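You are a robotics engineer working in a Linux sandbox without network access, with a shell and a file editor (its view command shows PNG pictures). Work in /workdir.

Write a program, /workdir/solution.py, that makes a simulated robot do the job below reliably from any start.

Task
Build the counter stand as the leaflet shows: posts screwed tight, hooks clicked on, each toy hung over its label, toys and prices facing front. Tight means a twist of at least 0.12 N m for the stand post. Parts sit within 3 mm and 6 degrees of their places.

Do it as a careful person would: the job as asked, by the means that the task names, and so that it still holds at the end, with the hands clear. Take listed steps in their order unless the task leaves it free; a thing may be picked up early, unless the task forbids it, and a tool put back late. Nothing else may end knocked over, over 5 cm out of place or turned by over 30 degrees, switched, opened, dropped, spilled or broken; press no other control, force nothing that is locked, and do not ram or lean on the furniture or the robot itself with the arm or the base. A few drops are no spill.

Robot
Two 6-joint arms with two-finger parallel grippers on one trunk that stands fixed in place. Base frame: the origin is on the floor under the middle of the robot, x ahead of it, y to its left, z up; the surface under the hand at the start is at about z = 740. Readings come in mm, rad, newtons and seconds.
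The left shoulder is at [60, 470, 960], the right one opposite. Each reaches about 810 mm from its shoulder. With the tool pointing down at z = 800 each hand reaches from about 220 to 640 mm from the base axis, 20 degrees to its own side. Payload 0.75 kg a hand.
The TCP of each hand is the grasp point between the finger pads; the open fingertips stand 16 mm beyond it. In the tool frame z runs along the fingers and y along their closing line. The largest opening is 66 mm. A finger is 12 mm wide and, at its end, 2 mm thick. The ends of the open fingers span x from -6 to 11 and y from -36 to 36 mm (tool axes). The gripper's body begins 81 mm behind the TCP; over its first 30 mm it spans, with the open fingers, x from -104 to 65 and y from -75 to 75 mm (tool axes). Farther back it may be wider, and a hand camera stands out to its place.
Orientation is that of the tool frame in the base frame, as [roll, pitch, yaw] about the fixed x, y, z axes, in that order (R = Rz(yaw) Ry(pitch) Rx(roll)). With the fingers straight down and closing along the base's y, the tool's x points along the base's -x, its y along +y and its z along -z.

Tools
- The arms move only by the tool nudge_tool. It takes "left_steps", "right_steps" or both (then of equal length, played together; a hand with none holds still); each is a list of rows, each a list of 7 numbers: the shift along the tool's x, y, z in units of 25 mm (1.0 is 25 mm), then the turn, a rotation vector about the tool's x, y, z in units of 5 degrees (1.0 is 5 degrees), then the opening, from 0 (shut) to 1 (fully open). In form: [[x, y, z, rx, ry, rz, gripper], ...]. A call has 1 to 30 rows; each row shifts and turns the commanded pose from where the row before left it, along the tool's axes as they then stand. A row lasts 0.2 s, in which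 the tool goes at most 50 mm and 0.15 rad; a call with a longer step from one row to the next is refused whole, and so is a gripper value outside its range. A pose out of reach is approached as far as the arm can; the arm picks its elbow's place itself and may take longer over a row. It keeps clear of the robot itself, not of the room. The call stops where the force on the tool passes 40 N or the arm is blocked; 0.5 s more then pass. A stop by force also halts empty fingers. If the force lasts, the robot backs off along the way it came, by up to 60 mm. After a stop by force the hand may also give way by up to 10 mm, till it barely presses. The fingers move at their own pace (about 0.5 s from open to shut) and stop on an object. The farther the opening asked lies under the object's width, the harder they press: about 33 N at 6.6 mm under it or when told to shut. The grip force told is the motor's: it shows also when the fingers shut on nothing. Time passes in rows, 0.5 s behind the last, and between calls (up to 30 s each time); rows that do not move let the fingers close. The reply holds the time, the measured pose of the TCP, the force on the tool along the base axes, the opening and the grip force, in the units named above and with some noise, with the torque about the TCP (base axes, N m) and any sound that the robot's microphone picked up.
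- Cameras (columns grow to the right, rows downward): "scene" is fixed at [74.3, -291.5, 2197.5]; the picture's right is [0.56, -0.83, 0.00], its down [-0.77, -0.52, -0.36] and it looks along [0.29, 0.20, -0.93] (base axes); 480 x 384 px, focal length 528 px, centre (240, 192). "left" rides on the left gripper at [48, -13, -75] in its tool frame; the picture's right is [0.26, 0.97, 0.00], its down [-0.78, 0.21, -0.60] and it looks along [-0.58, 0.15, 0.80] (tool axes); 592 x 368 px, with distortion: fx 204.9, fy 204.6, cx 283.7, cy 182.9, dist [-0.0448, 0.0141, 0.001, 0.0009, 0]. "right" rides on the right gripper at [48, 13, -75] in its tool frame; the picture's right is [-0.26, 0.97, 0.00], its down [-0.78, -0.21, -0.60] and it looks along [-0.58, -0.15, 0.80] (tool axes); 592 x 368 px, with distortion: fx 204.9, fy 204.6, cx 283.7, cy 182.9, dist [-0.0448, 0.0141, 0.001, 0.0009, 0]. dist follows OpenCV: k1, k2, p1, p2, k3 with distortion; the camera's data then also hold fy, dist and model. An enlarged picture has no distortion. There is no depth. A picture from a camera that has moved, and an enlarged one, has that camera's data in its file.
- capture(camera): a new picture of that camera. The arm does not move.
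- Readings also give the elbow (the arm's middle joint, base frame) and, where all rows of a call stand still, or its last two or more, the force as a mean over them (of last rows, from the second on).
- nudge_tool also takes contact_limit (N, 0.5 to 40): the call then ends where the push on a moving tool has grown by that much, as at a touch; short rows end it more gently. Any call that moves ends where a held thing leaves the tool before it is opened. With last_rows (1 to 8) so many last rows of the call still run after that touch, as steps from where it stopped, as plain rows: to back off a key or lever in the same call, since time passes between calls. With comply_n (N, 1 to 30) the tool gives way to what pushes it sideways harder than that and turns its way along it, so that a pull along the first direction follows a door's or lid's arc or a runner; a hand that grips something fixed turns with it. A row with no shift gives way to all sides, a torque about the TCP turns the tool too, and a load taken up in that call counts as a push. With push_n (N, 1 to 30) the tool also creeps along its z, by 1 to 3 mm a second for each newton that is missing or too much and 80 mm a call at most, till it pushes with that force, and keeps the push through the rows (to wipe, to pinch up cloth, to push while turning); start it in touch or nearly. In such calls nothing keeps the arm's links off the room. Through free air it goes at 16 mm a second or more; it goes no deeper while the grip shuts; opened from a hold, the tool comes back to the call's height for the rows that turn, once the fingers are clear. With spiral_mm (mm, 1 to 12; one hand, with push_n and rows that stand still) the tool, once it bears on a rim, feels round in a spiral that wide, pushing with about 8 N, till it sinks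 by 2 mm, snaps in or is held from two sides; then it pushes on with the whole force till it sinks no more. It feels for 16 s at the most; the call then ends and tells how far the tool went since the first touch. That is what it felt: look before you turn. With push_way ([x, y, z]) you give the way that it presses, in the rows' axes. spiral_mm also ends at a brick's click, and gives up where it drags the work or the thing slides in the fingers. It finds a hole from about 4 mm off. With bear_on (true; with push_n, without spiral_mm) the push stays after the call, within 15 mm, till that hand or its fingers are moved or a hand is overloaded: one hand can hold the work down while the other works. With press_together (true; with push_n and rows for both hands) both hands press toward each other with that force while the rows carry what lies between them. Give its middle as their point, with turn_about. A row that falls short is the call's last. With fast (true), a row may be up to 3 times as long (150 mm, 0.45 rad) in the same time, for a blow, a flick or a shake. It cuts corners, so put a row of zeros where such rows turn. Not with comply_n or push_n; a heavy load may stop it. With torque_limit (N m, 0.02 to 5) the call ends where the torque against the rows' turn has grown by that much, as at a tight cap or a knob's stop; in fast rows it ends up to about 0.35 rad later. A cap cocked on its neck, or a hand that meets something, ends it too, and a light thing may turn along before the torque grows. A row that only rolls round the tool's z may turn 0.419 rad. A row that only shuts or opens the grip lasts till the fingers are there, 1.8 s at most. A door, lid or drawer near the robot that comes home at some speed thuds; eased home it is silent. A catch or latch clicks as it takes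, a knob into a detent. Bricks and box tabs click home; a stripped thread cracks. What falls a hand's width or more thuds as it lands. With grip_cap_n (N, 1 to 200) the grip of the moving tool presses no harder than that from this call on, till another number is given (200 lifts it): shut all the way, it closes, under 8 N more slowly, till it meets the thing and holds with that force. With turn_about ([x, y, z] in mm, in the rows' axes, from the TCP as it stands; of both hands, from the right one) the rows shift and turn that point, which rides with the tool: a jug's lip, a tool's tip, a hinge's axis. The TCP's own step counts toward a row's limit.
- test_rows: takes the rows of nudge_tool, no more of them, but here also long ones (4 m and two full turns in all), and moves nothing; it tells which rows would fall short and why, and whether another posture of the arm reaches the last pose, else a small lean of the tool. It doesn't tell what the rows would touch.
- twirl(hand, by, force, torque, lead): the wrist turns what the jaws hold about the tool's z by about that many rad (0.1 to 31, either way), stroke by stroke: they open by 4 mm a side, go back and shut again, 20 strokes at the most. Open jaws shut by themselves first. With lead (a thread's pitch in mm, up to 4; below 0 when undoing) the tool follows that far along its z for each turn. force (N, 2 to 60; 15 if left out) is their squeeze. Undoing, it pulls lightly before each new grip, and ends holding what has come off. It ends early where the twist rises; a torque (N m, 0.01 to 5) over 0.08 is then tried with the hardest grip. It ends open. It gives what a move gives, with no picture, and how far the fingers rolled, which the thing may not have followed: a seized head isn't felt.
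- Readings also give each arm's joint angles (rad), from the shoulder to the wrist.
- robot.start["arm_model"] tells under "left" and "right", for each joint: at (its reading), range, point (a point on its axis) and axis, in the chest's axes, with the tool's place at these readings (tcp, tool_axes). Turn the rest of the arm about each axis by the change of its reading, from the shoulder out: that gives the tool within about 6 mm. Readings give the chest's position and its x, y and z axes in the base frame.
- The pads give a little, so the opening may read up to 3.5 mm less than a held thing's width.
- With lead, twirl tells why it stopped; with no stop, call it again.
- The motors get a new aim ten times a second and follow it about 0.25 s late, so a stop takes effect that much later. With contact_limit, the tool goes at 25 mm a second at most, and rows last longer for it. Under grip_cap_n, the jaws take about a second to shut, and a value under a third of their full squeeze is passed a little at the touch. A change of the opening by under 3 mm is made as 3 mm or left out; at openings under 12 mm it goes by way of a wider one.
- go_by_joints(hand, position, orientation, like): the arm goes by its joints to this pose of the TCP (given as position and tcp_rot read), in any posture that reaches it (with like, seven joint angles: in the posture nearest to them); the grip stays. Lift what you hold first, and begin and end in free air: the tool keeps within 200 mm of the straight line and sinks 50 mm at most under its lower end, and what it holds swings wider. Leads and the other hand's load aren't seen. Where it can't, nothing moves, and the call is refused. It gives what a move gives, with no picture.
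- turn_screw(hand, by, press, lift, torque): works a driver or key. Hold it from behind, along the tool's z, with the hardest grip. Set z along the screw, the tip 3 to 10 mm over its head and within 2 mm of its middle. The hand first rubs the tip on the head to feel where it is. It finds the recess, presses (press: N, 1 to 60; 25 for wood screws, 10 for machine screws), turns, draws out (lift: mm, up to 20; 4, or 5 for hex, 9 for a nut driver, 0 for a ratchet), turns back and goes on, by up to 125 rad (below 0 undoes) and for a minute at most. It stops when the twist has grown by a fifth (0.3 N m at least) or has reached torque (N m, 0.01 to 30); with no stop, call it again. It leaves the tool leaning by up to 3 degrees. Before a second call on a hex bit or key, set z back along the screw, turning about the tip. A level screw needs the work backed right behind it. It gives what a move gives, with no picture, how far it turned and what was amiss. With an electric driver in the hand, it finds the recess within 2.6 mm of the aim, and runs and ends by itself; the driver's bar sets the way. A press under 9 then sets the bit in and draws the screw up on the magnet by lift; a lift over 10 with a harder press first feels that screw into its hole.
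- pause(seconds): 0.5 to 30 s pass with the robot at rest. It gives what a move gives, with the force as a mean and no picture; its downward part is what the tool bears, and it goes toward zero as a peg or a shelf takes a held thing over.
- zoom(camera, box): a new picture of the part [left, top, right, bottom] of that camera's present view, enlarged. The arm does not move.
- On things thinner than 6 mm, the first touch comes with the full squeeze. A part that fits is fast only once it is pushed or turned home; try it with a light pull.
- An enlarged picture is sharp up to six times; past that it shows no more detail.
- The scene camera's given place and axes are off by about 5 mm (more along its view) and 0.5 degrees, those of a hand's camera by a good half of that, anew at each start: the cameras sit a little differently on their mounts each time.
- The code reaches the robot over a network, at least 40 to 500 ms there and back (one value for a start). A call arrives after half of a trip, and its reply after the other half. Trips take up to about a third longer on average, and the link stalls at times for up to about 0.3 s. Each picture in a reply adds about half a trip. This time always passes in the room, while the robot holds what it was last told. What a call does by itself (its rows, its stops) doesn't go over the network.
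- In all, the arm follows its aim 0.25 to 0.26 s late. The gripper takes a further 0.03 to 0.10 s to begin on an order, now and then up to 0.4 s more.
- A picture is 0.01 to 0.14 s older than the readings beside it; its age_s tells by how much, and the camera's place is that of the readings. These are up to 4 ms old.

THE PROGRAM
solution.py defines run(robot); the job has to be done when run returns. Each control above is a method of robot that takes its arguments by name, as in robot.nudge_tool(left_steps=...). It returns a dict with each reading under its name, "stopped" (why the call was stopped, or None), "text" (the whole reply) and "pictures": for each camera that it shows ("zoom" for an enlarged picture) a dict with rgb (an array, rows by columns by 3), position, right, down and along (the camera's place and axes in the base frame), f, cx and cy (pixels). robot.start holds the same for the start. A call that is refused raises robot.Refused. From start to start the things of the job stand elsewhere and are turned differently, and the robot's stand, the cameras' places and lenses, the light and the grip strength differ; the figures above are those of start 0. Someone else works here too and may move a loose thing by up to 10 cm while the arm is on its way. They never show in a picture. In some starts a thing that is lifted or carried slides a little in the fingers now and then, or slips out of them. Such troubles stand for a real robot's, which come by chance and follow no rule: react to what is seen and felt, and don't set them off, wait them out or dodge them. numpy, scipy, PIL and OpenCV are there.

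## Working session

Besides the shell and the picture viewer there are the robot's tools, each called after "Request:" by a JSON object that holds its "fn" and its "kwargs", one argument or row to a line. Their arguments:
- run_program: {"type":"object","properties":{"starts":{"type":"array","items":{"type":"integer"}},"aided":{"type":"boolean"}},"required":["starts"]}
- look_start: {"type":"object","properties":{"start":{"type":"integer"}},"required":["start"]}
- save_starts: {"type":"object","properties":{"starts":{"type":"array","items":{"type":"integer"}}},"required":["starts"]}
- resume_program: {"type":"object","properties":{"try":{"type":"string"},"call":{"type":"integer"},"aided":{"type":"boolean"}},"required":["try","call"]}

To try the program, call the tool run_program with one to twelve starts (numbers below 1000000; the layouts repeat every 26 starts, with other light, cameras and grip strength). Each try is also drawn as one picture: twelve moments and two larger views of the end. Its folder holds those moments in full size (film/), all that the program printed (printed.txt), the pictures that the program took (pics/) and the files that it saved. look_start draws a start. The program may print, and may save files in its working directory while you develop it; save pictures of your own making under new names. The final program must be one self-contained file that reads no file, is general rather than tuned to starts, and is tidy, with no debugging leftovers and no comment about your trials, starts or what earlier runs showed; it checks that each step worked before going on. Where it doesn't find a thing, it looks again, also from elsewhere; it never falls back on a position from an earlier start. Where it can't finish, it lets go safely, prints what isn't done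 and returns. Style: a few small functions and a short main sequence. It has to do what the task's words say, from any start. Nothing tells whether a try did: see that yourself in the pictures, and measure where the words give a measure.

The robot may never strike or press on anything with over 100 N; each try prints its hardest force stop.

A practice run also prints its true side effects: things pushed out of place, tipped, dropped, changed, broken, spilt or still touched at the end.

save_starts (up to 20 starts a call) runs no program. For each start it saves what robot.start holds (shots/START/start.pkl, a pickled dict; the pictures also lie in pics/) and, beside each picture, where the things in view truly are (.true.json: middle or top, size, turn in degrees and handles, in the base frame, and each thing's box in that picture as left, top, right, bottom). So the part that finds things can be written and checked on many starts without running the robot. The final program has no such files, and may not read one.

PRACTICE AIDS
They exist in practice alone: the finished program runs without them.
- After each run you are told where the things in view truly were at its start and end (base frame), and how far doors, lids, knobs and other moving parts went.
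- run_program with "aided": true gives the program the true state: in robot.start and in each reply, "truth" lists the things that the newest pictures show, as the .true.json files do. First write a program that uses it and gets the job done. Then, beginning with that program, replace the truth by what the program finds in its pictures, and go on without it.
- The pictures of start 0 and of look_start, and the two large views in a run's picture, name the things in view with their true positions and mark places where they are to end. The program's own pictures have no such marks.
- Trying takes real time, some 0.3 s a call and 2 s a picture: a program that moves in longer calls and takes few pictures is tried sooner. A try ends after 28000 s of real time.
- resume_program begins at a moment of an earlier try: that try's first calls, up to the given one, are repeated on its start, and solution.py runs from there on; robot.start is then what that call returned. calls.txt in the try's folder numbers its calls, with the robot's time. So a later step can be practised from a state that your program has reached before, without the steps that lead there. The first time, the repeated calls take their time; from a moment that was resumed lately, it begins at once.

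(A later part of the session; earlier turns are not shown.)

View /workdir/runs/062_start183/film.png

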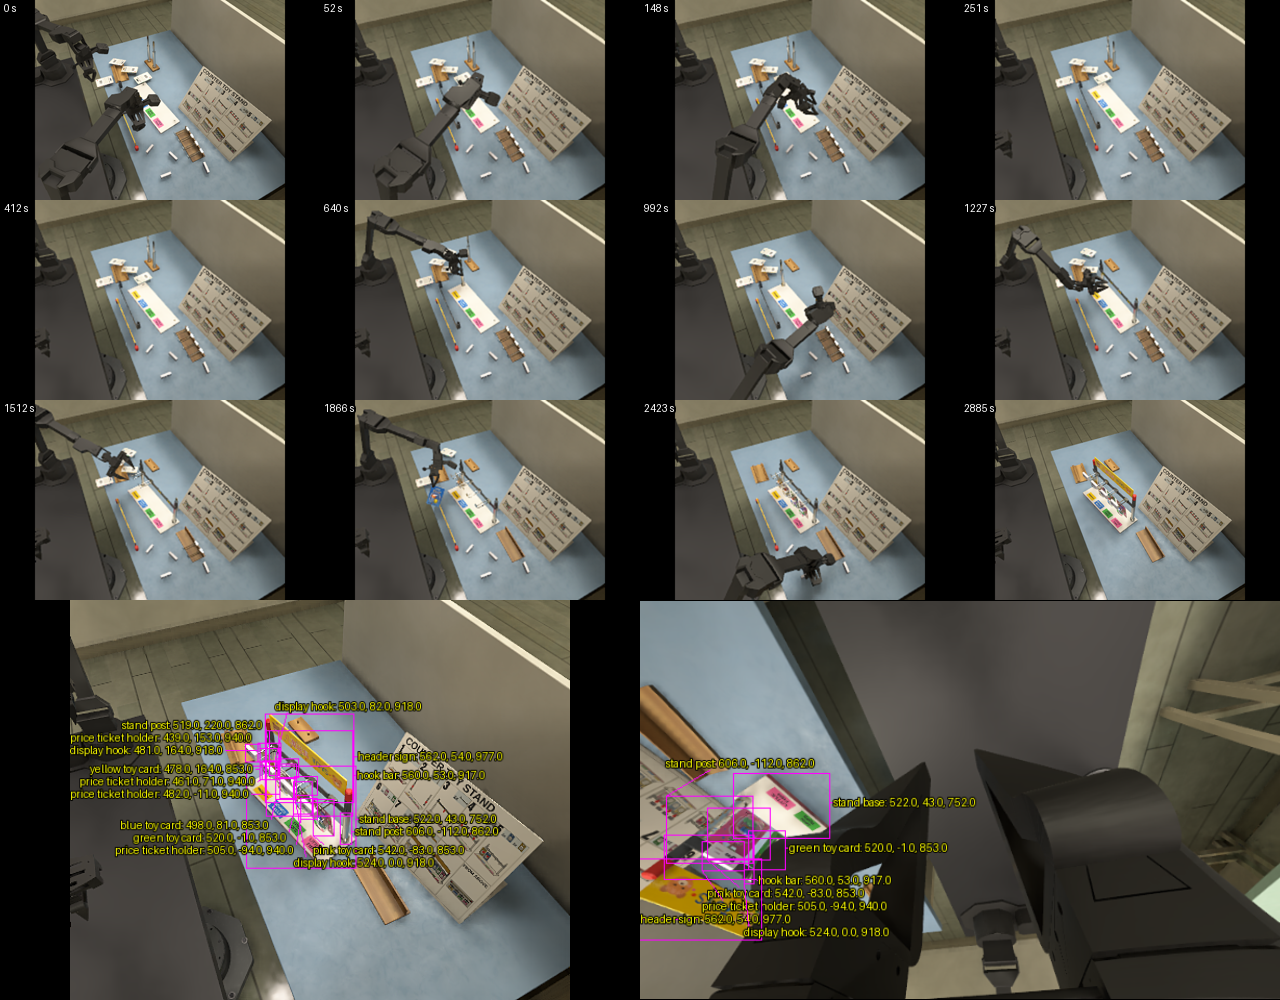

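View /workdir/runs/062_start186/film.png

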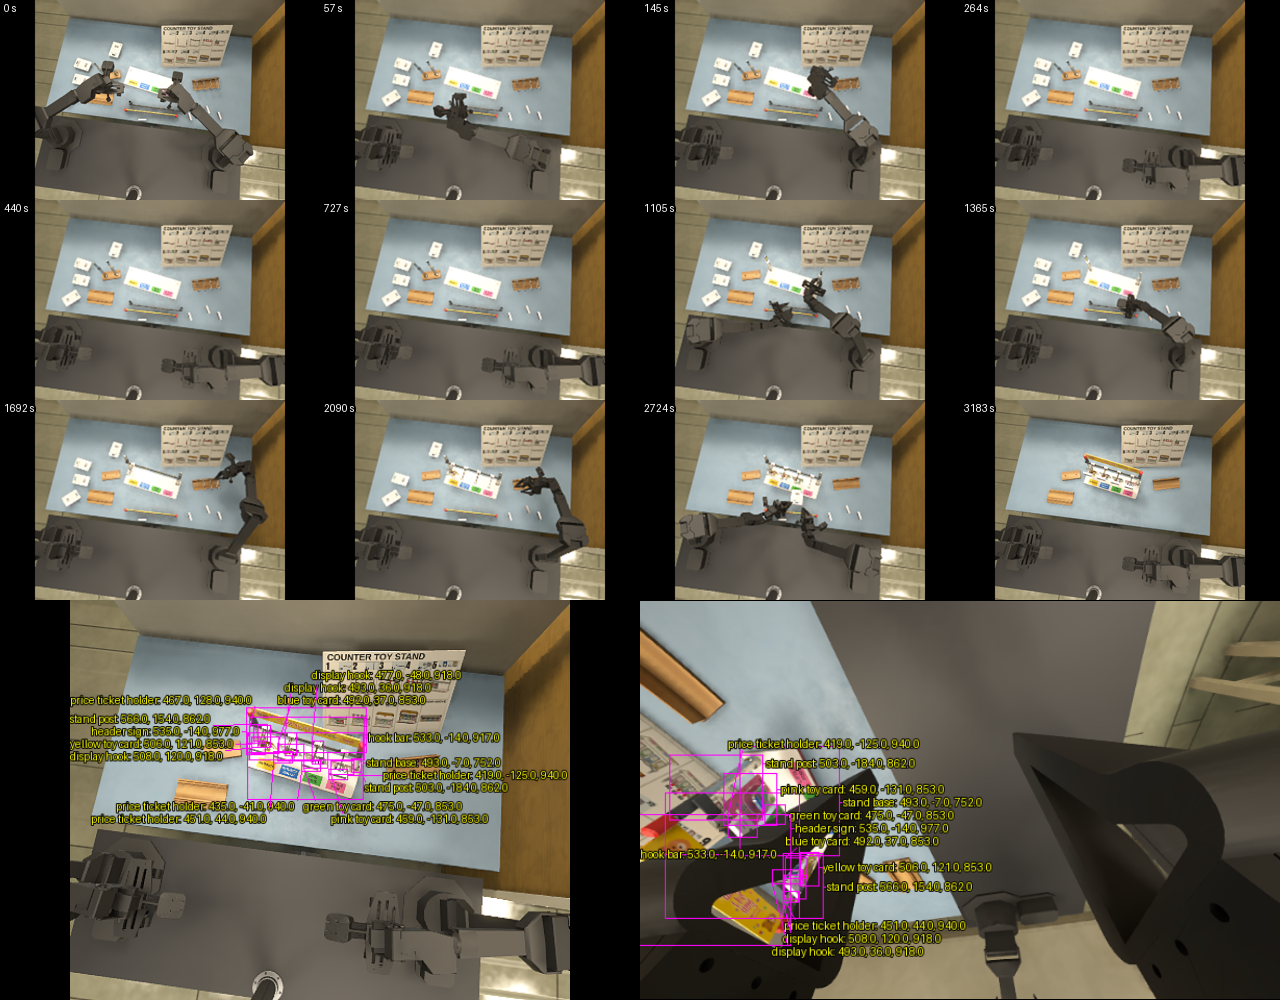

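```bash
cd /workdir && ./pm 062_start183 1592-1628
```

```text
(no output)
```

View /workdir/tmp/m.png

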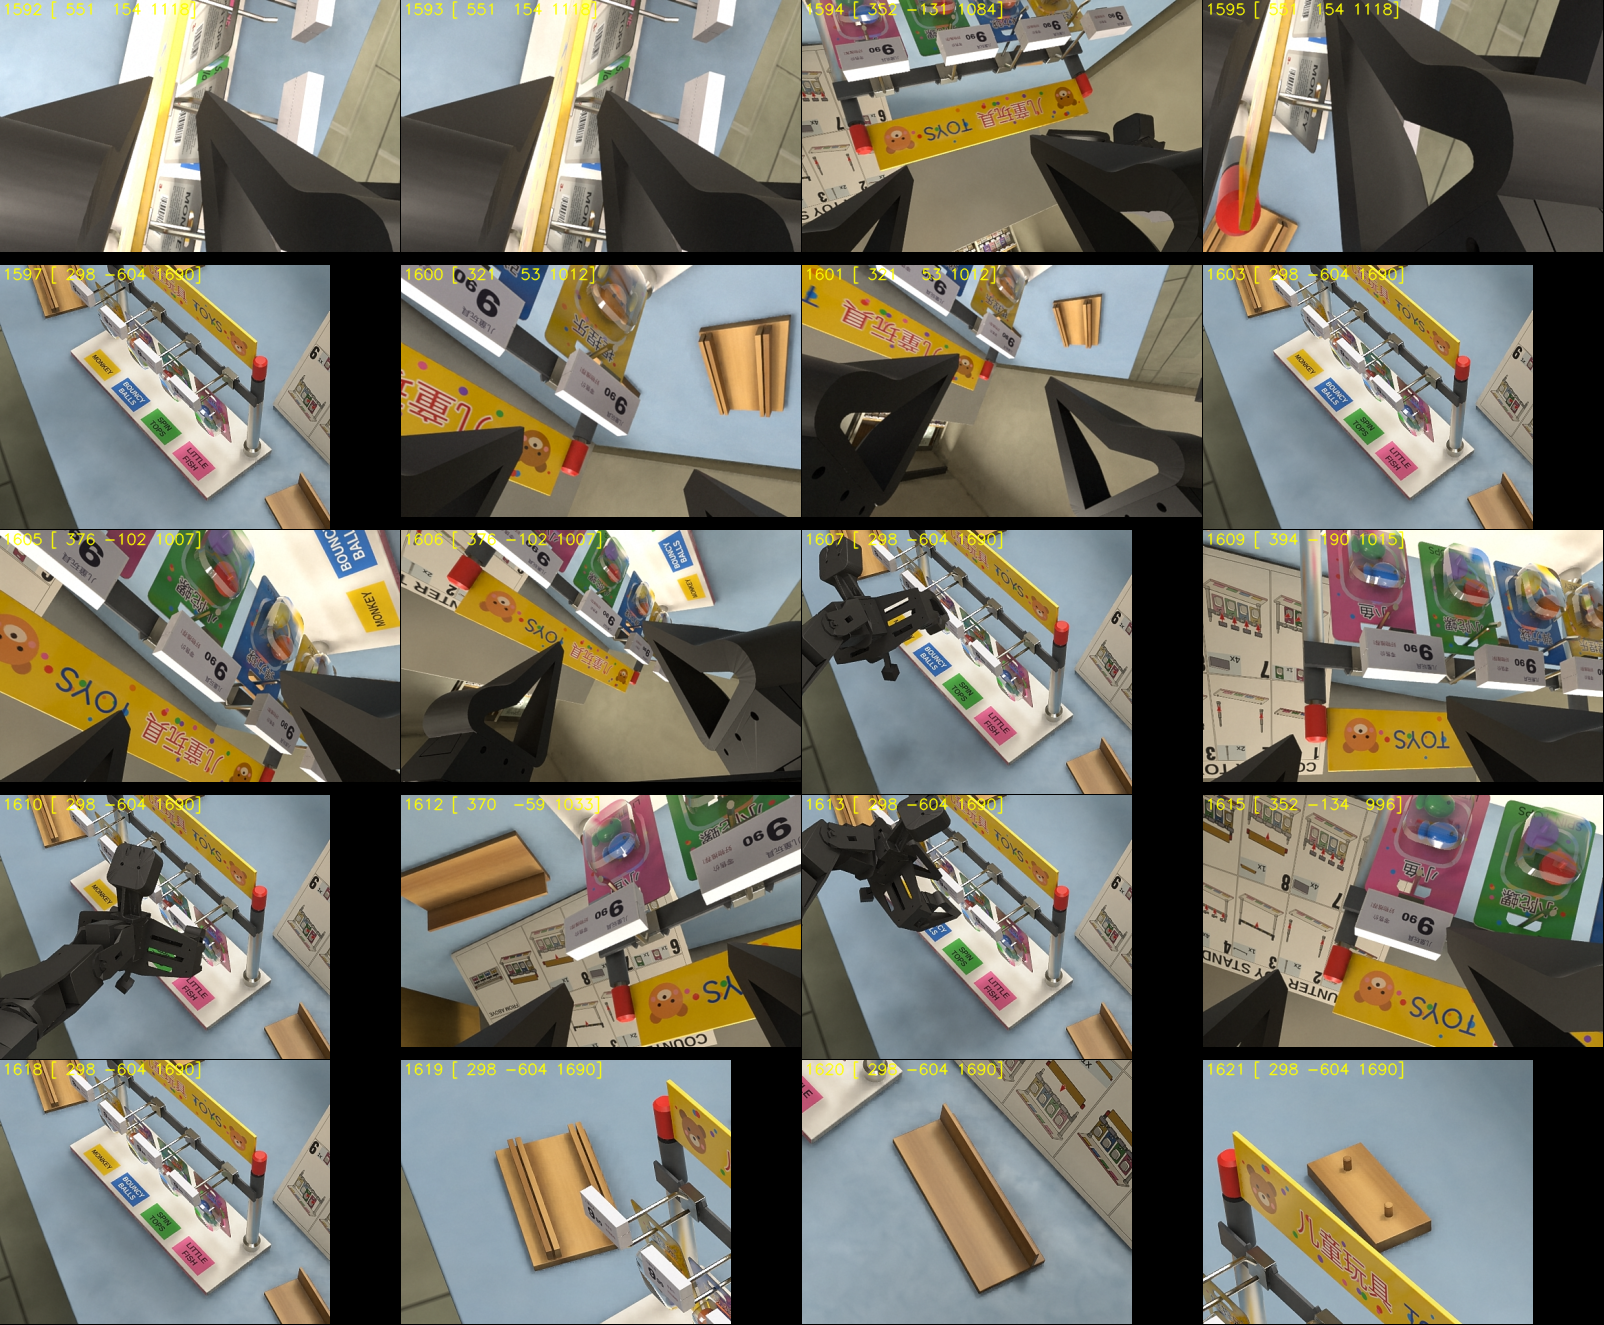

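```bash
cd /workdir && cmp solution.py tmp/solution_062.py && wc -l solution.py && grep -n "^import\|^from" solution.py; grep -nE "\bopen\(|np\.load|pickle|imread|imwrite|\btruth\b|DBG|DEV|note\(|TODO" solution.py; grep -niE "trial|earlier run|start [0-9]|layout" solution.py; grep -n "print(" solution.py | grep -v read_print; head -16 solution.py
```

```text
2353 solution.py
7:import contextlib
8:import functools
9:import itertools
10:from dataclasses import dataclass
12:import cv2
13:import numpy as np
14:from numpy.lib.stride_tricks import sliding_window_view
15:from numpy.linalg import inv, norm
16:from scipy.optimize import linear_sum_assignment
17:from scipy.spatial import ConvexHull
18:from scipy.spatial.transform import Rotation
1961:        print("Mishap:", mishap)
2046:            print("No hand gets at the foot of a post, so it may not be quite tight.")
2353:    print("Not done: " + ", ".join(missing) if missing else "The stand is built.")
"""Builds the counter toy stand of the leaflet with two soft arms.

All places (the arms' links, the cameras, the parts) are frames of one Kalman filter, which is fed by fitting the
parts' known outlines to enlarged pictures. Each part is found, picked, handed over if need be, set into its place
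and looked at again. Lengths are in mm and angles in rad; a part's front is its -y and its top its +z.
"""
import contextlib
import functools
import itertools
from dataclasses import dataclass

import cv2
import numpy as np
from numpy.lib.stride_tricks import sliding_window_view
from numpy.linalg import inv, norm
from scipy.optimize import linear_sum_assignment
```

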